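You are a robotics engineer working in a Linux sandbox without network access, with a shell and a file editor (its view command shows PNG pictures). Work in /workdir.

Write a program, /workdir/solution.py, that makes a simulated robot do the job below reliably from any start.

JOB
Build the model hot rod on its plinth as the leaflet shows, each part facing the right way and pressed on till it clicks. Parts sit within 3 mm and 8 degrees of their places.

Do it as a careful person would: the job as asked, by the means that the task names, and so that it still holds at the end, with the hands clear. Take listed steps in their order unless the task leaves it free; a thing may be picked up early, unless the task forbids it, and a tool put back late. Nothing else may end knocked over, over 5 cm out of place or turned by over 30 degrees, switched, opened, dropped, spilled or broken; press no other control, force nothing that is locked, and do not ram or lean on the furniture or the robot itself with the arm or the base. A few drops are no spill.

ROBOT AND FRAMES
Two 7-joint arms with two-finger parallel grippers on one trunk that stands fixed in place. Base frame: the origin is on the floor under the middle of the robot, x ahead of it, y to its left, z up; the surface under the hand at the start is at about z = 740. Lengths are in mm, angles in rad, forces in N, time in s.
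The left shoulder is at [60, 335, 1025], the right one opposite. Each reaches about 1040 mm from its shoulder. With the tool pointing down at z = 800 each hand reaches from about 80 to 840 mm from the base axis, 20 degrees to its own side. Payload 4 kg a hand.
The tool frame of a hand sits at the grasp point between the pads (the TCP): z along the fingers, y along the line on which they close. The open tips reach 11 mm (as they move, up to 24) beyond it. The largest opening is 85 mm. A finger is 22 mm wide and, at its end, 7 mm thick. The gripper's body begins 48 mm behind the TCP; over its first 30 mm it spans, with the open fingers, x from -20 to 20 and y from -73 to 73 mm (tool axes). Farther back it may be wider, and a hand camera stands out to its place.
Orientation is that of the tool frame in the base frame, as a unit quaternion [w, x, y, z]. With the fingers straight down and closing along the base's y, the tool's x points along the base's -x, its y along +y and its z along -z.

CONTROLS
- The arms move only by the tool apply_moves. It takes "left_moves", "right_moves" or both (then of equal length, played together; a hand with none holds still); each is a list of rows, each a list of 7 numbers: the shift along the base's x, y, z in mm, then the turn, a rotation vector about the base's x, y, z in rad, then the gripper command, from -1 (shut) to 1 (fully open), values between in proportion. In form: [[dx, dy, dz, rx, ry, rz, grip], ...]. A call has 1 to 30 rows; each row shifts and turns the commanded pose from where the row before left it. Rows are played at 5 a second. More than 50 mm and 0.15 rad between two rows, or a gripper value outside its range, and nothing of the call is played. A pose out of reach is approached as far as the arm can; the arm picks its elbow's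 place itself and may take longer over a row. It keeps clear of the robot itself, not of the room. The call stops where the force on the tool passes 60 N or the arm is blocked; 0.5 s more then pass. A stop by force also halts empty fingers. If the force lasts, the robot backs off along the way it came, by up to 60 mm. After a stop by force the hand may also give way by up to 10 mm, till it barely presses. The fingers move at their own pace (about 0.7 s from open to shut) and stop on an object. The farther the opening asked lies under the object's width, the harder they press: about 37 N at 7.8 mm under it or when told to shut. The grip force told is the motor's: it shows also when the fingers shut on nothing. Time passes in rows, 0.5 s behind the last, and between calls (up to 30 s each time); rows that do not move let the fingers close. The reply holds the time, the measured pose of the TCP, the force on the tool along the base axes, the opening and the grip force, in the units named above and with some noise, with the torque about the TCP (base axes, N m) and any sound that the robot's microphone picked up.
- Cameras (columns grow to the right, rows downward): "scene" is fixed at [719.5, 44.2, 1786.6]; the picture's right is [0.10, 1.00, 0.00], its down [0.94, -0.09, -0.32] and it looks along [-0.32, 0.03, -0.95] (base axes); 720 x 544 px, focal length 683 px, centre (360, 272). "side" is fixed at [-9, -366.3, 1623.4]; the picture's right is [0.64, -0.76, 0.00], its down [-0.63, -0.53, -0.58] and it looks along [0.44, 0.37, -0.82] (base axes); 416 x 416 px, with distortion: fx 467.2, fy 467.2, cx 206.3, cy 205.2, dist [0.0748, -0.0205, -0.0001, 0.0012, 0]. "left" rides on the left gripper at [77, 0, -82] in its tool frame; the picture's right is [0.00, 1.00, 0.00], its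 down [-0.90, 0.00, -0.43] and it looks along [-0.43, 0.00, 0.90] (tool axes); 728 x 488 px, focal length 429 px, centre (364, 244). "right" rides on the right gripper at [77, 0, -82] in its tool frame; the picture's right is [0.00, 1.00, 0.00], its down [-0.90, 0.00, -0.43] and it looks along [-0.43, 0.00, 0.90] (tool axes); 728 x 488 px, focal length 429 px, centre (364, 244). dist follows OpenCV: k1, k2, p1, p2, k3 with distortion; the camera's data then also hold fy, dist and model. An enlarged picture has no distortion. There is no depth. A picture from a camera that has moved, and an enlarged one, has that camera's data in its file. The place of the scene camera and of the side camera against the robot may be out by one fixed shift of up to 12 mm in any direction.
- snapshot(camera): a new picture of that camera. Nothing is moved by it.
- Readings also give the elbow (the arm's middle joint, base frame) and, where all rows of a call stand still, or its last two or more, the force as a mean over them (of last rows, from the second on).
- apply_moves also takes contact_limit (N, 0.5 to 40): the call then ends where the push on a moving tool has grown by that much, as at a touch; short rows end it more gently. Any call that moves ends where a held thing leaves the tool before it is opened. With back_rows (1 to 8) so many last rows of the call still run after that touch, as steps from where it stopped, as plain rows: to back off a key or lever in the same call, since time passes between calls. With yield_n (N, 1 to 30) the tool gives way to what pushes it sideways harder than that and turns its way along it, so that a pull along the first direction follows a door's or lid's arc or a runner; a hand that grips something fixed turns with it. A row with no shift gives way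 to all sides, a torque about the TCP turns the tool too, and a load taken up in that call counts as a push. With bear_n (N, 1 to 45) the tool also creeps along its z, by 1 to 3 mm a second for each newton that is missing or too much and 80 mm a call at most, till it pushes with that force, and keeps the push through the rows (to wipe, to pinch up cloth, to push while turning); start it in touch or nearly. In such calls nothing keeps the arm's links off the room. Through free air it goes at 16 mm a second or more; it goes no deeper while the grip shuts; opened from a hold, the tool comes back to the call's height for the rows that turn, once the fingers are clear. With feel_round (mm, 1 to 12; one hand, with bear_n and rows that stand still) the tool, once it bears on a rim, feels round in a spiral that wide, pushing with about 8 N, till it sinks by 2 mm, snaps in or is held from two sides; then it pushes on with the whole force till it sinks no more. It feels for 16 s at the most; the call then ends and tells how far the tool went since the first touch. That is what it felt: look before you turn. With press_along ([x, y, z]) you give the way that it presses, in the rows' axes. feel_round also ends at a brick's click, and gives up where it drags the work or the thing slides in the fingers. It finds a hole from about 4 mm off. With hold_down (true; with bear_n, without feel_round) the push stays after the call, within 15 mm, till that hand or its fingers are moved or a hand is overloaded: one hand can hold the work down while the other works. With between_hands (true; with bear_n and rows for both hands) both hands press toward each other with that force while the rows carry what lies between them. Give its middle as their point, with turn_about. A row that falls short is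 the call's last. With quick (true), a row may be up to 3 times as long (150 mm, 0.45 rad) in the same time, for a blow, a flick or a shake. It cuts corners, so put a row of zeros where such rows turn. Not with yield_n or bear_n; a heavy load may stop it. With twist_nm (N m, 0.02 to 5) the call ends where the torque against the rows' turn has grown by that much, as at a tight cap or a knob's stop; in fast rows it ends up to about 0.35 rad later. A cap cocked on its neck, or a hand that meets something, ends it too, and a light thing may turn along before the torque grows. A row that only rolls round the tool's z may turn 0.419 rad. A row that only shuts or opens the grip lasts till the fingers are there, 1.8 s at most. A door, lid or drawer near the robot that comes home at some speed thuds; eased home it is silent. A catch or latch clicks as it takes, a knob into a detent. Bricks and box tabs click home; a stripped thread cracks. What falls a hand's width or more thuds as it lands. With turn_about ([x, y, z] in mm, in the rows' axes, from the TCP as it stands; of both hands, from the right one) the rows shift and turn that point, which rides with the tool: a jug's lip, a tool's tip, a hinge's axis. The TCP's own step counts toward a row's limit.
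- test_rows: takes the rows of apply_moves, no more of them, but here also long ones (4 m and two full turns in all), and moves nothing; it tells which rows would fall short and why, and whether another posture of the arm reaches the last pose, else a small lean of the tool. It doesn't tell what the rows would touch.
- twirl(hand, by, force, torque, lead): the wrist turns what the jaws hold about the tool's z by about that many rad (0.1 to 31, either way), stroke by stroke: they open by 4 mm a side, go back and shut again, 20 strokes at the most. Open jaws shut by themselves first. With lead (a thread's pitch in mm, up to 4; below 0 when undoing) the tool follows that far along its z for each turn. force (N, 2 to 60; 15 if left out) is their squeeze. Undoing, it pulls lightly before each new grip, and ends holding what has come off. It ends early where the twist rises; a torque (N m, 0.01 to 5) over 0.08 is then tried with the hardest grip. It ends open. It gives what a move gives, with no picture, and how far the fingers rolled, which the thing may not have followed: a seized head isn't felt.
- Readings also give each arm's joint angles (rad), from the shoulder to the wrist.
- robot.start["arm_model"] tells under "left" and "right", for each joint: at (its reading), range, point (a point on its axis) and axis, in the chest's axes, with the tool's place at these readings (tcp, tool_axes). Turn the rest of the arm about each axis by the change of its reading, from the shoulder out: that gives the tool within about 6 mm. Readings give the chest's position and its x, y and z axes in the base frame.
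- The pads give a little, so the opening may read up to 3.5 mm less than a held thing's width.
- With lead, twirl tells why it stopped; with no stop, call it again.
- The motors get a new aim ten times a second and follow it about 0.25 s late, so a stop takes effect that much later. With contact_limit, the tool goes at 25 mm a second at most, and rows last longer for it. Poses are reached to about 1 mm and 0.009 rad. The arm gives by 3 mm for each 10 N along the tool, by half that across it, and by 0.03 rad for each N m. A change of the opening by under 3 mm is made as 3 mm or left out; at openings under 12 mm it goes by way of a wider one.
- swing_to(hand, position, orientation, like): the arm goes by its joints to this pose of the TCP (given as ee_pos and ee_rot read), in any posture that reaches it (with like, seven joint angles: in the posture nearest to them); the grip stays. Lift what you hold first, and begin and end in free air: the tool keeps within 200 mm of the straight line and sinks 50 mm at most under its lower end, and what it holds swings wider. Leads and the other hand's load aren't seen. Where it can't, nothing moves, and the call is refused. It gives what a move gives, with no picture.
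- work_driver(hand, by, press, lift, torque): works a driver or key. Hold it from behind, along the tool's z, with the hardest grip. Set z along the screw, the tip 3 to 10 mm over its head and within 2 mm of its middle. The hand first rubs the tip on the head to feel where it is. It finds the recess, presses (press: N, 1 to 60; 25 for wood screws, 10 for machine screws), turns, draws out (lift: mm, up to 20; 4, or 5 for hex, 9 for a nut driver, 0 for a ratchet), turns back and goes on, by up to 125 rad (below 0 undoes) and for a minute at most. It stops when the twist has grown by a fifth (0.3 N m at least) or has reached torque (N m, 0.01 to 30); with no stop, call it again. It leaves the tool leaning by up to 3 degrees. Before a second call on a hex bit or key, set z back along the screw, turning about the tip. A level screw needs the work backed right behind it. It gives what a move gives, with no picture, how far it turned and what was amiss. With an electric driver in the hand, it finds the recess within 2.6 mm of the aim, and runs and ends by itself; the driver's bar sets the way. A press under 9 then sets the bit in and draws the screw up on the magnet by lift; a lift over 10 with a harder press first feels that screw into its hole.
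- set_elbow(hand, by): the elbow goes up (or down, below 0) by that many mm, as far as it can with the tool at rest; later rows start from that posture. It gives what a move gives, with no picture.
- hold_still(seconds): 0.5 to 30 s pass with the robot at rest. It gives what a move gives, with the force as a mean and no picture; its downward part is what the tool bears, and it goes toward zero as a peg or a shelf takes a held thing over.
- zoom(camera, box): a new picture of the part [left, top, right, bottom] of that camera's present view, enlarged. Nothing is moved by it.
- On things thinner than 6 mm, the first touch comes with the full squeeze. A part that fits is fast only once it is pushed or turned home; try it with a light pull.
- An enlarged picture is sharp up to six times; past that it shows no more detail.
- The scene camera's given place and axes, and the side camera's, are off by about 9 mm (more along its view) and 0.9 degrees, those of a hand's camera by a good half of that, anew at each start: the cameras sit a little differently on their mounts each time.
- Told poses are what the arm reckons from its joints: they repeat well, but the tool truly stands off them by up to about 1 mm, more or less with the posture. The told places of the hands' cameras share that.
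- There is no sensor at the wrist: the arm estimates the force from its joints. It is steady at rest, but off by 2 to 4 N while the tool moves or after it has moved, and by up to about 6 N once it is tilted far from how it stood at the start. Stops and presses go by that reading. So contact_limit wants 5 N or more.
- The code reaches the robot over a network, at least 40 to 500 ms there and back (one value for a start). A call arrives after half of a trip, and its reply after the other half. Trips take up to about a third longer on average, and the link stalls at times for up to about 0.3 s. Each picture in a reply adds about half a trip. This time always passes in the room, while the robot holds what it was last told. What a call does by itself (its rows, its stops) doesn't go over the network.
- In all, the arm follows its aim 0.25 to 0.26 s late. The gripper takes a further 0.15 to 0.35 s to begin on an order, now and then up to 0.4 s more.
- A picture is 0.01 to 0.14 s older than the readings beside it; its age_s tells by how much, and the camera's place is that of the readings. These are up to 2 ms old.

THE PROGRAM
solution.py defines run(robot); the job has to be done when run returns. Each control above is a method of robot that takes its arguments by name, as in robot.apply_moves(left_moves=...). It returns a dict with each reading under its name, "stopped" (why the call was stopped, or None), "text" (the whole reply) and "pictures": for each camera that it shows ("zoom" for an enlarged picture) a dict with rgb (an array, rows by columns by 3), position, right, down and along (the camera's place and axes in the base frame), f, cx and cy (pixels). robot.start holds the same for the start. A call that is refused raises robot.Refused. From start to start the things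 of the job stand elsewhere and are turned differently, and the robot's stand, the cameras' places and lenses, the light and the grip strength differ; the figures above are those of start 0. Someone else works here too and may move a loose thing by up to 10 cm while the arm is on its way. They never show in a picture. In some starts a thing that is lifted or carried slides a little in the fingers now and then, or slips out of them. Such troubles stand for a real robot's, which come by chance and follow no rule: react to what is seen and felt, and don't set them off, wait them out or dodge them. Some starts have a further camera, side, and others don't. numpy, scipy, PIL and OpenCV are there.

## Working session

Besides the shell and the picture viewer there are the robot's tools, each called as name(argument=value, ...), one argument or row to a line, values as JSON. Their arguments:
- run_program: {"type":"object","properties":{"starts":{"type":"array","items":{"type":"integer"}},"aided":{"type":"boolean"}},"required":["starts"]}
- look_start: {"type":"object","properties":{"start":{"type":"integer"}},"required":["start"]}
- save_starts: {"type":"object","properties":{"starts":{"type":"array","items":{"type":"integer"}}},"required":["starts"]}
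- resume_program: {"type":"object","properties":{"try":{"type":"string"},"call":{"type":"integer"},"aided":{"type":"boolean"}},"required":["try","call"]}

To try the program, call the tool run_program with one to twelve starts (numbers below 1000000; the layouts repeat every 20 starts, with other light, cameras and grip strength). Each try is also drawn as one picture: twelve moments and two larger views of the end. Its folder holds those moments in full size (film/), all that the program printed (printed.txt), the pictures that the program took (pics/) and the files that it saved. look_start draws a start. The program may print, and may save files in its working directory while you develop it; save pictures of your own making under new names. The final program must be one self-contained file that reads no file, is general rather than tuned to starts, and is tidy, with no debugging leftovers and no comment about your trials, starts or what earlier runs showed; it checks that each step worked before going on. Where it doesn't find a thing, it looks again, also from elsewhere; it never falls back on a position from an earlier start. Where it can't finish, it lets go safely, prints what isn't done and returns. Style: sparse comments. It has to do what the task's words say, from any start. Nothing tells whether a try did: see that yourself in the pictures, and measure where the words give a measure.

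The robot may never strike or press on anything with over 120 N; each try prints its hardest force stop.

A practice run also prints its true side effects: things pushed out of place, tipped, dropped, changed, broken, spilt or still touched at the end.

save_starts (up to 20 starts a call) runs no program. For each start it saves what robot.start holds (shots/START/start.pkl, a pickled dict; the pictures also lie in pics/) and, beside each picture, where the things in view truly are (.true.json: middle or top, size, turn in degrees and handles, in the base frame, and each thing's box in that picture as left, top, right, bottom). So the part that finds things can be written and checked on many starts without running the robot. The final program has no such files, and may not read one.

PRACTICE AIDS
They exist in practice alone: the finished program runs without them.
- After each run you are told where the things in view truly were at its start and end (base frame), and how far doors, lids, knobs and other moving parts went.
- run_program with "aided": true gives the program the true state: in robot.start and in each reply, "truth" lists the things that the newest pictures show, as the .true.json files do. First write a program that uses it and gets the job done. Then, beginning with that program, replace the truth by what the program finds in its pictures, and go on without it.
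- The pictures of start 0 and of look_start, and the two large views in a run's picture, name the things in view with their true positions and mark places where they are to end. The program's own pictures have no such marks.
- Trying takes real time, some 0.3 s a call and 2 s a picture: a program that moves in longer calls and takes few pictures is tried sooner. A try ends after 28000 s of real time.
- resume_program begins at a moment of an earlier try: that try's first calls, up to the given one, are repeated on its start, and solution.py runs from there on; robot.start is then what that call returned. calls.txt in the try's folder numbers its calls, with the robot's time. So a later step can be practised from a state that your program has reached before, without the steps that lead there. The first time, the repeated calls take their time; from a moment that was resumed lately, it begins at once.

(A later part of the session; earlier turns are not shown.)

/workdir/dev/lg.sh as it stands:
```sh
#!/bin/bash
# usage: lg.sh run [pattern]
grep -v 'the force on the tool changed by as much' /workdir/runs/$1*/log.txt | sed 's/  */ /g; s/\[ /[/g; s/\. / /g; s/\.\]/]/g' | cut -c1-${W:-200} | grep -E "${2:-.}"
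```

```bash
cd /workdir; W=190 dev/lg.sh 023_start2 | sed -n '/^177 /,/^360 /p' | head -70; ls runs/023_start2*; cat src/i_survey.py
```

```text
177 t370 r223 v29 MOUNTED narrow wheel True 0.94 [0 0 0.4][-0 0 0]
177 t370 r223 v29 == checkpoint m1
179 t376 r225 v29 plan narrow wheel left 6.90 up [1 0 0.01] tilt 0.30 w 39.90 room 12.00 None
187 t391 r233 v31 examine narrow wheel 1.05 (1.40 0.10) (367 367 367 334 333 332 285 285 258 255 79 77)
187 t391 r233 v31 plan narrow wheel left 6.79 up [1 0 0] tilt 0.05 w 39.90 room 12.00 None
192 t403 r237 v31 grip 39.60 39.90 39.00 [0.5 -0.8 0.1]
198 t415 r245 v32 hold (0.45 0.73) 0.73 [-0.19 0.77 -1.1 ] [-0.02 -1.06 0.23]
199 t415 r245 v33 car 0.54 [0.38 0.28 0.03] [-0.01 0.03 -0.07]
199 t415 r246 v33 press plan 5.76 2.80 17.18
206 t435 r255 v33 fed -0.12 [-0.16 0.23 -0.12] [0.5 -1.3 3.6]
211 t445 r261 v34 hold (0.74 0.76) 0.76 [0.05 0.45 0.25] [-0.01 0.46 -0.03]
212 t445 r262 v35 car 0.45 [-0.05 -0.2 -0.54] [0.01 -0.02 -0.22]
215 t450 r264 v35 off [-0.1 0.12 -0.2 ] [-0.2 -0.7 0.8] tilt 0.21
223 t461 r271 v35 fed 0.73 [-0.05 -0.73 1 ] [-2.3 -9.6 1.1]
227 t467 r275 v35 press [10.4 11.5 1.4 3.9] [-2.6 -4.4 3.2] 39.10
230 t470 r277 v36 hold (0.79 0.78) 0.79 [-0.08 0.04 0.03] [0 -0.51 0.02]
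231 t470 r278 v37 car 0.22 [-2.16 1.59 -0.17] [-0 -0.01 1.5 ]
231 t470 r278 v37 on peg? [1 0.1 -11 ] 0.53
235 t476 r281 v38 hold (0.78 0.77) 0.78 [-0.29 -0.03 -0.17] [0 -0.14 -0.08]
236 t476 r282 v39 car 0.21 [-0.02 -0.27 0.24] [-0 0.01 0.02]
236 t476 r282 v39 TROUBLE the car is not to be made out
246 t497 r293 v40 hold (0.80 0.79) 0.80 [0.4 0.08 0.37] [0 -0.26 -0.13]
249 t507 r297 v40 fed 3.01 [0.4 0.3 3 ] [1.4 -1.6 3.9]
252 t513 r299 v40 plan narrow wheel left 6.08 up [1 0 0] tilt 0.00 w 39.90 room 12.00 None
259 t521 r304 v42 examine narrow wheel 1.08 (0.49 0.10) (377 376 339 338 336 294 263 262 90 61)
259 t521 r304 v42 plan narrow wheel left 6.09 up [1 0 -0] tilt 0.04 w 39.90 room 12.00 None
264 t532 r308 v42 grip 39.10 39.90 38.70 [2.6 1.2 0.9]
270 t541 r313 v43 hold (0.81 0.80) 0.81 [-0.44 -0.01 -0.39] [-0 0.05 -0 ]
271 t541 r314 v44 car 0.25 [3.2 4.7 -0.5] [-0.01 0 0.12]
292 t590 r347 v48 hold (0.70 0.78) 0.78 [-0.63 -0.53 -0.03] [-0 0.1 -0.07]
293 t590 r348 v49 car 0.54 [1.06 -0.36 0.04] [0.02 -0.04 -0.1 ]
293 t590 r348 v49 press plan 4.55 5.64 17.18
299 t606 r357 v49 fed -0.67 [0.05 -0.07 -0.67] [-0.3 -1.1 2.1]
304 t615 r366 v50 hold (0.80 0.79) 0.80 [-0.08 -0.1 -0.12] [0 0.28 0.01]
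305 t615 r367 v51 car 0.47 [0.11 -0.22 -0.37] [0.03 -0.01 -0.14]
308 t620 r370 v51 off [0.52 0.34 0.17] [0.1 0.1 0.4] tilt 0.14
310 t625 r375 v51 fed 1.00 [-0.47 -0.94 0.07] [-1.6 -5.6 1.1]
314 t631 r381 v51 press [8.3 10.1 3.1 5.6] [-1.3 -5.4 -0.3] 39.10
317 t634 r384 v52 hold (0.79 0.77) 0.79 [-0.09 -0.15 -0.09] [-0 -0.02 -0.02]
318 t634 r385 v53 car 0.32 [0.1 3.6 0.9] [-0.01 0.01 0.63]
318 t634 r385 v53 on peg? [-0.8 0.9 -5.7] 1.05
326 t652 r393 v53 press plan 0 0.09 0.00
328 t656 r395 v53 press plan 4.62 7.32 17.18
334 t672 r401 v53 fed -1.42 [0.25 0.14 -1.42] [1.4 -0.4 3.2]
338 t682 r406 v53 fed -0.85 [-0.12 0.88 0.11] [0.3 -1.1 -1.8]
345 t693 r413 v53 press [-0.3 -1.1 0.9 4.7 7.6 10.1 -0 ] [-0.9 -1.3 -0.8] 0.00
352 t702 r418 v54 MOUNTED narrow wheel False 0.07 [0.3 -0 -0.3][0 -2 -0]
352 t702 r418 v54 TROUBLE the narrow wheel has not clicked on
390 t771 r450 v58 found narrow wheel [415.2 237.7 779.1][56 -78 63]
392 t782 r454 v58 plan narrow wheel left 25.53 up [1 -0 -0] tilt 0.08 w 39.90 room 5.09 [1 0 0]
399 t792 r459 v60 examine narrow wheel 0.84 (0.78 0.10) (235 232 210 116 109 105 103 79 76 70 56 50 28)
399 t792 r460 v60 plan narrow wheel left 25.28 up [1 0 -0] tilt 0.11 w 39.90 room 5.58 [1 0 0]
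407 t808 r466 v60 plan narrow wheel left 25.12 up [1 0 -0] tilt 0.11 w 39.90 room 5.58 [1 0 0]
414 t816 r471 v62 examine narrow wheel 0.85 (0.69 0.10) (241 222 110 100 86 83 75 71 68 40 32 30)
414 t816 r472 v62 plan narrow wheel left 25.10 up [1 -0 -0] tilt 0.11 w 39.90 room 5.84 [1 0 0]
422 t832 r478 v62 plan narrow wheel left 25.08 up [1 0 -0] tilt 0.11 w 39.90 room 5.84 [1 0 0]
429 t840 r482 v64 examine narrow wheel 0.87 (0.42 0.10) (249 223 90 80 72 72 67 63 60 57 14 14)
429 t840 r483 v64 plan narrow wheel left 25.05 up [1 -0 -0] tilt 0.05 w 39.90 room 6.12 [1 0 0]
437 t855 r489 v64 plan narrow wheel left 25.03 up [1 -0 -0] tilt 0.05 w 39.90 room 6.12 [1 0 0]
444 t864 r494 v66 examine narrow wheel 0.87 (0.24 0.10) (248 248 244 220 131 113 101 98 94 84 54 51 36)
444 t864 r494 v66 plan narrow wheel left 25.06 up [1 0 -0] tilt 0.05 w 39.90 room 6.05 [1 0 0]
452 t879 r500 v66 plan narrow wheel left 25.04 up [1 0 -0] tilt 0.05 w 39.90 room 6.05 [1 0 0]
459 t888 r504 v68 examine narrow wheel 0.87 (0.25 0.10) (247 241 221 108 104 103 99 84 78 69 50 43)
459 t888 r505 v68 plan narrow wheel left 25.06 up [1 -0 -0] tilt 0.02 w 39.90 room 6.00 [1 0 0]
467 t903 r510 v68 plan narrow wheel left 25.05 up [1 0 -0] tilt 0.02 w 39.90 room 6.00 [1 0 0]
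474 t911 r513 v70 examine narrow wheel 0.85 (0.25 0.10) (241 241 213 108 102 89 88 75 36 29 25 13 7)
474 t911 r514 v70 plan narrow wheel left 25.06 up [1 0 -0] tilt 0.05 w 39.90 room 6.03 [1 0 0]
482 t926 r519 v70 plan narrow wheel left 25.04 up [1 0 -0] tilt 0.05 w 39.90 room 6.03 [1 0 0]
489 t935 r523 v72 examine narrow wheel 0.82 (0.14 0.10) (233 232 204 117 110 96 83 75 59 40 25 20 19)
489 t935 r524 v72 plan narrow wheel left 25.07 up [1 -0 -0] tilt 0.03 w 39.90 room 5.93 [1 0 0]
calls.txt
film
film.png
fits.pkl
log.txt
pics
printed.txt
solution.py
state_m0.pkl
state_m1.pkl
views.pkl


# ---------------------------------------------------------------- getting to know the table

def slanted(tilt, bearing):
    """The direction that leans from straight down by tilt toward the bearing."""
    return np.array([np.sin(tilt) * np.cos(bearing), np.sin(tilt) * np.sin(bearing), -np.cos(tilt)])


def overview(cell, by):
    views = []
    for hand in cell.hands.values():
        for x, y, direction in ((540, 60, (0.5, -0.2 * hand.side, -1)), (450, 310, (0.35, 0, -1))):
            if hand.go_view(np.array([x, 40 + y * hand.side, TABLE]) + by, direction, 480):
                views.append(hand.look())
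    return views


def find_roughly(cell):
    """Looks for the plinth and the leaflet's stand behind it, from further places if need be."""
    views = [hand.look(settle=False) for hand in cell.hands.values()]
    for by in ((0, 0, 0), (-90, 0, 0), (60, 0, 30)):
        views += overview(cell, by)
        guesses = sweep(views, CHASSIS, (480, 40), (240, 330), np.arange(0, 360, 4), 4)
        support, plinth = best_of((rough_support(views, CHASSIS, T), T) for T in guesses)
        guesses = sweep(views, STAND, plinth[:2, 3] + (190, 0), (130, 200), np.arange(-24, 25, 3), 4)
        stand_support, stand = best_of((rough_support(views, STAND, T), T) for T in guesses)
        note('rough', support, stand_support)
        if support > 0.42 and stand_support > 0.3:
            break
    if support < 0.38:
        raise Trouble('the plinth is not to be seen')
    cell.plinth, cell.stand = plinth, stand
    grid = table_grid(plinth[:2, 3], (120, 400), 10)
    for hand in cell.hands.values():
        hand.wood = np.median(np.vstack([on_grid(view, view.softened, grid, TABLE)[on_grid(view, view.free, grid, TABLE) > 0]
                                         for view in views if view.hand is hand]), axis=0)
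    return views


def calibrate_cameras(cell, views):
    close, middle = [], apply(cell.plinth, (0, 0, 45))
    for hand in list(cell.hands.values())[::-1]:
        hand.other.park()
        for yaw, tilt, height in ((0, 0.15, 190), (1.4, 0, 105), (0, -0.2, 110), (-1.4, 0, 180)):
            axes = [turn(-tilt * Y) @ turn((yaw + a) * Z) @ DOWN for a in (0, 0.3, -0.3)]
            if hand.go_any([pose(middle - R @ (77 - 0.38 * (height + 82), 0, height), R) for R in axes]):
                close.append(hand.look(middle, 110, tiles=2))
    plinth = best_of((rough_support(close, CHASSIS, T), T) for T in (cell.plinth, cell.plinth @ HALF_ROLL))[1]
    cell.plinth = calibrate(close + [v for v in views if share_shown(v, CHASSIS, plinth) > 0.7], plinth)[0]
    for view in views:
        view.T = view.told @ view.hand.correction
    cell.stand = best_fit(views, STAND, [cell.stand])[1]


def find_board(cell, views, shape, middle, half, degrees):
    views = [view.behind([(STAND, cell.stand), (CHASSIS, cell.plinth)] + cell.boards) for view in views]
    support, T = best_fit(views, shape, sweep(views, shape, middle, half, degrees, 3))
    note('board', support, T)
    return T if support > 0.2 else None


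def look_over(hand, point, radius, distance, count=4):
    """Enlarged views of a patch of the table from several sides."""
    hand.other.park()
    views = []
    for tilt, bearing in ((0.5, 1.3), (0.5, 0), (0.5, -1.3), (0.1, np.pi), (0.45, 0.65), (0.45, -0.65), (0.2, 0)):
        if len(views) < count and hand.go_view(point, slanted(tilt, bearing * hand.side), distance):
            views.append(hand.look(point, radius, tiles=2 if radius > 100 else 1).behind(hand.load))
    if not views:
        raise NoWay(f'the {hand.name} camera cannot get over {point.round()}')
    return views


def take_stock(cell, views, middle, half, wanted):
    """Checks the parts that should lie in a patch of the table, and searches it for those wanted that are missing."""
    views = [view.behind([(STAND_ZONE, cell.stand), (cell.car, cell.plinth)]) for view in views]
    for part in cell.parts:
        if part.T is not None and (abs(part.centre[:2] - middle) < half).all():
            shape, others = part.kind.shape, [view.behind(cell.loose(part)) for view in views]
            if sum(share_shown(view, shape, part.T) for view in others) > 1.5:
                T = fit(others, shape, part.T)
                part.last_seen, part.T = part.centre, T if judge(others, shape, T)[1] > 0.22 else None
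    missing = [part for part in cell.parts if part.T is None and wanted(part) and part not in (
        hand.held for hand in cell.hands.values())]
    floors = [TABLE, TABLE + BOARD]
    if (abs(cell.plinth[:2, 3] - middle) < np.add(half, 60)).all() and any(part.last_seen is not None for part in missing):
        floors += [TABLE + 15.6, TABLE + DECK + 4]
    views = [view.behind(cell.loose()) for view in views]
    for kind, T in search_patch(views, [part.kind for part in missing], middle, half, floors):
        part = next(part for part in missing if part.kind is kind and part.T is None)
        part.T, part.sure = T, False
        note('found', kind.name, T)


def survey(cell):
    wide = find_roughly(cell)
    calibrate_cameras(cell, wide)
    for hand in cell.hands.values():
        likely, degrees = cell.plinth[:2, 3] + (20, 290 * hand.side), np.arange(-9, 10, 3)
        mat = find_board(cell, wide, MAT, likely, (130, 150), degrees)
        middle = (likely if mat is None else mat[:2, 3]) + (-30, 0)
        views = look_over(hand, np.r_[middle, TABLE + 15], 230, 470)
        mat = cell.mats[hand.name] = find_board(cell, views + wide, MAT, middle + (30, 0), (90, 90), degrees)
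        if mat is None:
            raise Trouble(f'the {hand.name} mat is not to be seen')
        cell.boards.append((MAT, mat))
        rack = find_board(cell, views + wide, RACK, mat[:2, 3] + (-175, 0), (60, 130), np.arange(-36, 37, 4))
        cell.boards += [] if rack is None else [(RACK, rack)]
        take_stock(cell, views, mat[:2, 3] + (-30, 0), (190, 180), lambda part: part.kind.side == hand.name)


def search_for(cell, part):
    """Looks for a missing part where it was last, and then all over the table; tells whether it is found."""
    sides = sorted(cell.mats, key=lambda name: name != part.kind.side)
    mats = [cell.mats[name][:2, 3] + (-30, 0) for name in sides]
    patches = [] if part.last_seen is None else [(part.last_seen[:2], 130)]
    patches += [(mats[0], 200), (cell.plinth[:2, 3] + (-40, 0), 200), (mats[1], 200)]
    patches += [(mats[0] + (x, y), 150) for x in (-110, 130) for y in (-130, 130)]
    for middle, half in patches:
        hand = cell.hands['left' if middle[1] > cell.plinth[1, 3] else 'right']
        try:
            views = look_over(hand, np.r_[middle, TABLE + 15], half + 10, 170 + 1.5 * half)
        except NoWay:
            continue
        take_stock(cell, views, middle, (half, half), lambda other: other.last_seen is not None or other is part)
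        if part.T is not None:
            break
    part.given_up = part.T is None
    return not part.given_up


def level(T):
    return pose((*T[:2, 3], TABLE), frame(Z, T[:3, 1]))


def refit_car(cell, views, reaches, play):
    """Takes the car's pose afresh from these pictures, and tells how well they bear it out."""
    T = fit(views, cell.car, cell.plinth, reaches, springs((play, play, 1.5), (0.004, 0.004, play / 100)),
            level(cell.plinth), starts=8)
    support = firm(*edge_support(views, cell.car, T))
    note('car', support, apply(inverse(cell.plinth), T[:3, 3]), np.degrees(turn_vector(T[:3, :3] @ cell.plinth[:3, :3].T)), show=(views, cell.car, T))
    if support > 0.27:
        cell.plinth = T
    return support > 0.27


def search_for_car(cell, hand):
    views = look_over(hand, cell.plinth[:3, 3] + 30 * Z, 230, 470, count=3)
    views = [view.behind([(STAND_ZONE, cell.stand)]) for view in views]
    guesses = sweep(views, CHASSIS, cell.plinth[:2, 3], (130, 130), np.arange(0, 360, 4), 4)
    support, T = best_fit(views, cell.car, [cell.plinth] + guesses + [T @ HALF_ROLL for T in guesses])
    if support < 0.25:
        raise Trouble('the car is not to be seen')
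    cell.plinth = T
```

```bash
cd /workdir; cat src/j_plan.py; cat src/b_kit.py
```

```text
# ---------------------------------------------------------------- planning

def spun(kind, T):
    """The poses to try for a part: a wheel's spin is free, and its x axis is best upward."""
    if not kind.round:
        return [T]
    axle = T[:3, 2]
    T = pose(T[:3, 3], frame(axle, np.cross(axle, Z) if abs(axle[2]) < 0.999 else Y))
    return [T] if abs(axle[2]) < 0.5 else [T @ twin for twin in kind.twins[::4]]


def strains(hand, grasps, T, costs, backs):
    """What the arm has against each grasp on a part at T, going by the best one of each orientation."""
    order = np.argsort(costs)[:np.isfinite(costs).sum()]
    families, first = np.unique(grasps.family[order], return_index=True)
    found = np.full(grasps.family.max() + 1, np.inf)
    if len(order):
        tools = T @ grasps.tools[order[first]]
        found[families] = 0.6 * hand.access(tools, backs(tools))[2]
    return found[grasps.family]


def along_tool(tools):
    return -40 * tools[..., :3, 2]


class Routes:
    """For one hand: the cost of putting a part on with each grasp, and of getting there by turning it over."""

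    def __init__(self, cell, hand, part, place):
        grasps, M = part.kind.grasps, cell.plinth @ place
        self.mount = grasps.mount_costs(M)
        self.mount += strains(hand, grasps, M, self.mount + grasps.costs, lambda _: 25 * M[:3, 2])
        self.rooms = Rooms(grasps, M, cell.things(part), np.isfinite(self.mount))
        for costs in grasps.taking:
            while not self.rooms.settle((costs + self.direct).argmin()):
                pass
        rests = [rest for rest, _, _ in grasps.releases]
        stale = np.array([6.0 * part.rests.count(rest) for rest in rests])
        self.to_go = np.full(len(grasps.rests), 99.0)
        for _ in range(5):
            self.onward = grasps.leaving + (self.to_go[rests] + stale)[:, None]
            totals = grasps.taking + np.minimum(self.direct, self.onward.min(0))
            self.to_go, self.next = totals.min(1).clip(0, 99), totals.argmin(1)

    @property
    def direct(self):
        return self.mount + room_cost(self.rooms.bounds)


def free_spots(cell, hand, part, count=7):
    """Places on and beside the hand's mat with most room for the part, and what speaks against each."""
    radius = part.kind.shape.radius
    on_mat = table_grid((0, 0), (MAT.high[:2] - radius) // 15 * 15, 15).reshape(-1, 2)
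    beside = table_grid((0, hand.side * (MAT.high[1] + radius + 20)), (60, 0), 20).reshape(-1, 2)
    spots = apply(cell.mats[hand.name], [(*xy, BOARD) for xy in on_mat] + [(*xy, 0) for xy in beside])
    spots[:, 2] = [TABLE + BOARD] * len(on_mat) + [TABLE] * len(beside)
    others = np.vstack([apply(T, shape.edge_points[::3]) for shape, T in cell.fixtures() + cell.loose(part)])
    free = cKDTree(others[:, :2]).query(spots[:, :2])[0] - radius
    costs = np.where(free > 8, 40 / np.clip(free, 8, 70), np.inf) + 0.3 * (spots[:, 2] == TABLE)
    found = []
    while len(found) < count and np.isfinite(costs.min()):
        found.append((spots[costs.argmin()], costs.min()))
        costs[np.linalg.norm(spots - found[-1][0], axis=1) < 35] = np.inf
    return found


def find_spot(cell, hand, part, grip, width, rest, T):
    """Where to let the part go, turned as T, so that it can be taken up well again; and a posture over there."""
    grasps, things = part.kind.grasps, cell.things(part)
    following = part.routes.next[rest]
    again, again_width = grasps.rests[rest] @ grasps.tools[following], grasps.widths[following]
    options = [(pose(spot, turn(a * np.pi / 6 * Z)), cost) for spot, cost in free_spots(cell, hand, part) for a in range(12)]
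    if not options:
        return None
    places, costs = (np.array(v) for v in zip(*options))
    high, _, strain = hand.access(places @ T @ grip, 20 * Z)
    costs = costs + 0.6 * strain
    k = np.flatnonzero(np.isfinite(costs))
    if len(k):
        costs[k] += 0.6 * hand.access(places[k] @ again, along_tool(places[k] @ again))[2]
    best, least = None, np.inf
    for k in np.argsort(costs):
        if costs[k] + 2 * room_cost(ROOMY) >= least:
            break
        cost = costs[k] + room_cost(tightest(places[k] @ T @ grip, width, things)[0])
        cost += room_cost(tightest(places[k] @ again, again_width, things)[0])
        if cost < least:
            best, least = (places[k], high[k]), cost
    return best


def plan_pick(cell, hand, part, aside):
    """The best grasp: the tool's pose, the width, and the way to let go on the table (None: onto the car)."""
    grasps, routes, things, plans = part.kind.grasps, part.routes, cell.things(part), []
    for T in spun(part.kind, part.T):
        pick = grasps.costs + grasps.floor_costs(T, cell.floor_at(part.centre))
        pick += strains(hand, grasps, T, pick, along_tool)
        rooms = Rooms(grasps, T, things, np.isfinite(pick))
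        onward, spot_searches = routes.onward + 3, 0
        elsewhere = onward.min(0)
        while spot_searches < 8:
            direct = routes.direct + (np.inf if aside else 0)
            total = pick + room_cost(rooms.bounds) + np.minimum(direct, elsewhere)
            k = total.argmin()
            if not np.isfinite(total[k]):
                break
            if not rooms.settle(k) or (direct[k] <= elsewhere[k] and not routes.rooms.settle(k)):
                continue
            tool, width = T @ grasps.tools[k], grasps.widths[k]
            if not np.isfinite(hand.access(tool[None], along_tool(tool))[2][0]):
                pick[grasps.family == grasps.family[k]] = np.inf
                continue
            release = None if direct[k] <= elsewhere[k] else onward[:, k].argmin()
            if release is None or find_spot(cell, hand, part, grasps.tools[k], width, *grasps.releases[release][:2]):
                plans.append((total[k], T, tool, width, release))
                break
            onward[release, grasps.family == grasps.family[k]] = np.inf
            elsewhere, spot_searches = onward.min(0), spot_searches + 1
    if not plans:
        raise Hemmed(f'no way to take the {part.kind.name}')
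    cost, part.T, *plan = min(plans, key=lambda found: found[0])
    note('plan', part.kind.name, hand.name, cost, 'up', part.T[2, :3], 'tilt', np.degrees(tilt_of(plan[0])), 'w', plan[1],
         'room', tightest(plan[0], plan[1], things)[0], None if plan[2] is None else grasps.releases[plan[2]][1][2, :3])
    return plan


def fingertip_poses(cell, point, leans):
    """Poses in which the shut fingers touch a point of the car from above, each with its lean."""
    for lean, bearing, roll in [(0, 0, roll) for roll in range(4)] + list(itertools.product(leans, range(8), range(4))):
        R = cell.plinth[:3, :3] @ turn(turn(bearing * np.pi / 4 * Z) @ X * lean) @ turn(roll * np.pi / 2 * Z) @ DOWN
        tips = box(11, 7.5, (tip_reach(0),) * 2) @ R.T
        yield pose(point - tips[tips[:, 2] < tips[:, 2].min() + 0.5].mean(0), R), lean


def plan_press(hand, options, way, things, other_q=None):
    """The best of these (cost, tool pose) pairs for the shut hand: the pose, and the postures from free air to it."""
    options = sorted(options, key=lambda option: option[0])
    for first in range(0, len(options), 80):
        costs, tools = (np.array(v) for v in zip(*options[first:first + 80]))
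        high, low, strain = hand.access(tools, -20 * way, other_q)
        for k in np.argsort(costs + 0.4 * strain)[:np.isfinite(strain).sum()]:
            if tightest(shifted(tools[k], -3 * way), 0, things)[0] > 1:
                note('press plan', costs[k], strain[k], np.degrees(tilt_of(tools[k])))
                return tools[k], np.linspace(high[k], low[k], 3)
    raise NoWay(f'no way for the {hand.name} hand to press on the car')


def plan_hold_down(cell, worker, tool, postures):
    """How the other hand can press the chassis down near the work, clear of the worker in these postures."""
    centres, radii = worker.spheres(postures)
    work_x, local, options = apply(inverse(cell.plinth), tool[:3, 3])[0], hand_spheres(0), []
    for x, z in HOLD_DOWN_SPOTS:
        for T, lean in fingertip_poses(cell, apply(cell.plinth, (x, 0, z)), (0.3, 0.55, 0.8)):
            apart = np.linalg.norm(apply(T, local[:, :3])[:, None, None] - centres, axis=3) - radii - local[:, 3, None, None]
            if apart.min() > 10:
                options.append((abs(x - work_x) / 30 + 3 * lean ** 2 + 10 / min(apart.min(), 30), T))
    return plan_press(worker.other, options, -Z, cell.things(), postures)


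# ---------------------------------------------------------------- the kit
# The car's nose points along -x. A part's origin is the middle of its socket's mouth.

TABLE, BOARD, DECK = 740.0, 8.0, 49.0
FRONT_AXLE, REAR_AXLE = (-88, 36, 37.9), (76, 33, 42.9)
HOLD_DOWN_SPOTS = [(x, DECK) for x in (-71, -26, -2, 55)] + [(-48, DECK + 5), (26, DECK + 5), (-125, 15.6), (124, 15.6)]


def chassis_shape():
    pieces = [('wood', box(134.5, 61.6, (0, 15.6))), ('frame', box((-110.5, 108.5), 17.1, (45, DECK)))]
    pieces += [('steel', peg(x, 0, DECK, a, b)) for x, a, b in (
        (-104, 2.5, 6), (-87, 2.5, 8), (-48, 10, 5), (26, 14, 8), (73, 2.5, 10), (97, 4, 6))]
    pieces += [('black', rod((x, 0, 15.6), (x, 0, 45), 5.9)) for x in (-50, 40)]
    for (x, y, z), radius, end, paint in ((FRONT_AXLE, 2.6, 44.7, 'steel'), (REAR_AXLE, 4.1, 51.5, 'frame')):
        pieces.append((paint, rod((x, 2.7 - y, z), (x, y - 2.7, z), radius)))
        for out in (Y, -Y):
            pieces += [('steel', lathe((x, 0, z), out, [(y - 2.7, 6.4), (y, 6.4)])),
                       ('steel', lathe((x, 0, z), out, [(y, 2.25), (end - 0.9, 2.25), (end, 1.35)]))]
    for s in (1, -1):
        pieces += [('frame', box((-111.6, 109.6), (s * 17.1, s * 22.65), (41.1, 48.35))),
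                   ('frame', box((-65.8, -30.2), (s * 22.65, s * 36.9), (43.9, DECK))),
                   ('steel', peg(-48, s * 31, DECK, 9, 2.45))]
    return Shape(pieces, step=2.5)


def stand_shape():
    lean = turn(0.535 * Y)
    cells = [(None, panel(0, (y - 100, y), (z, z + 88)) @ lean.T) for y in (200, 100, 0, -100) for z in (14, 102, 190)]
    return Shape([('white', box((0, 3), 210, (3, 309)) @ lean.T)], cells, step=8)


CHASSIS, STAND = chassis_shape(), stand_shape()
MAT = Shape([('wood', box(99.6, 119.6, (0, BOARD)))], step=5)
RACK = Shape([('wood', box(25.6, 81.6, (0, BOARD)))], step=5)
```

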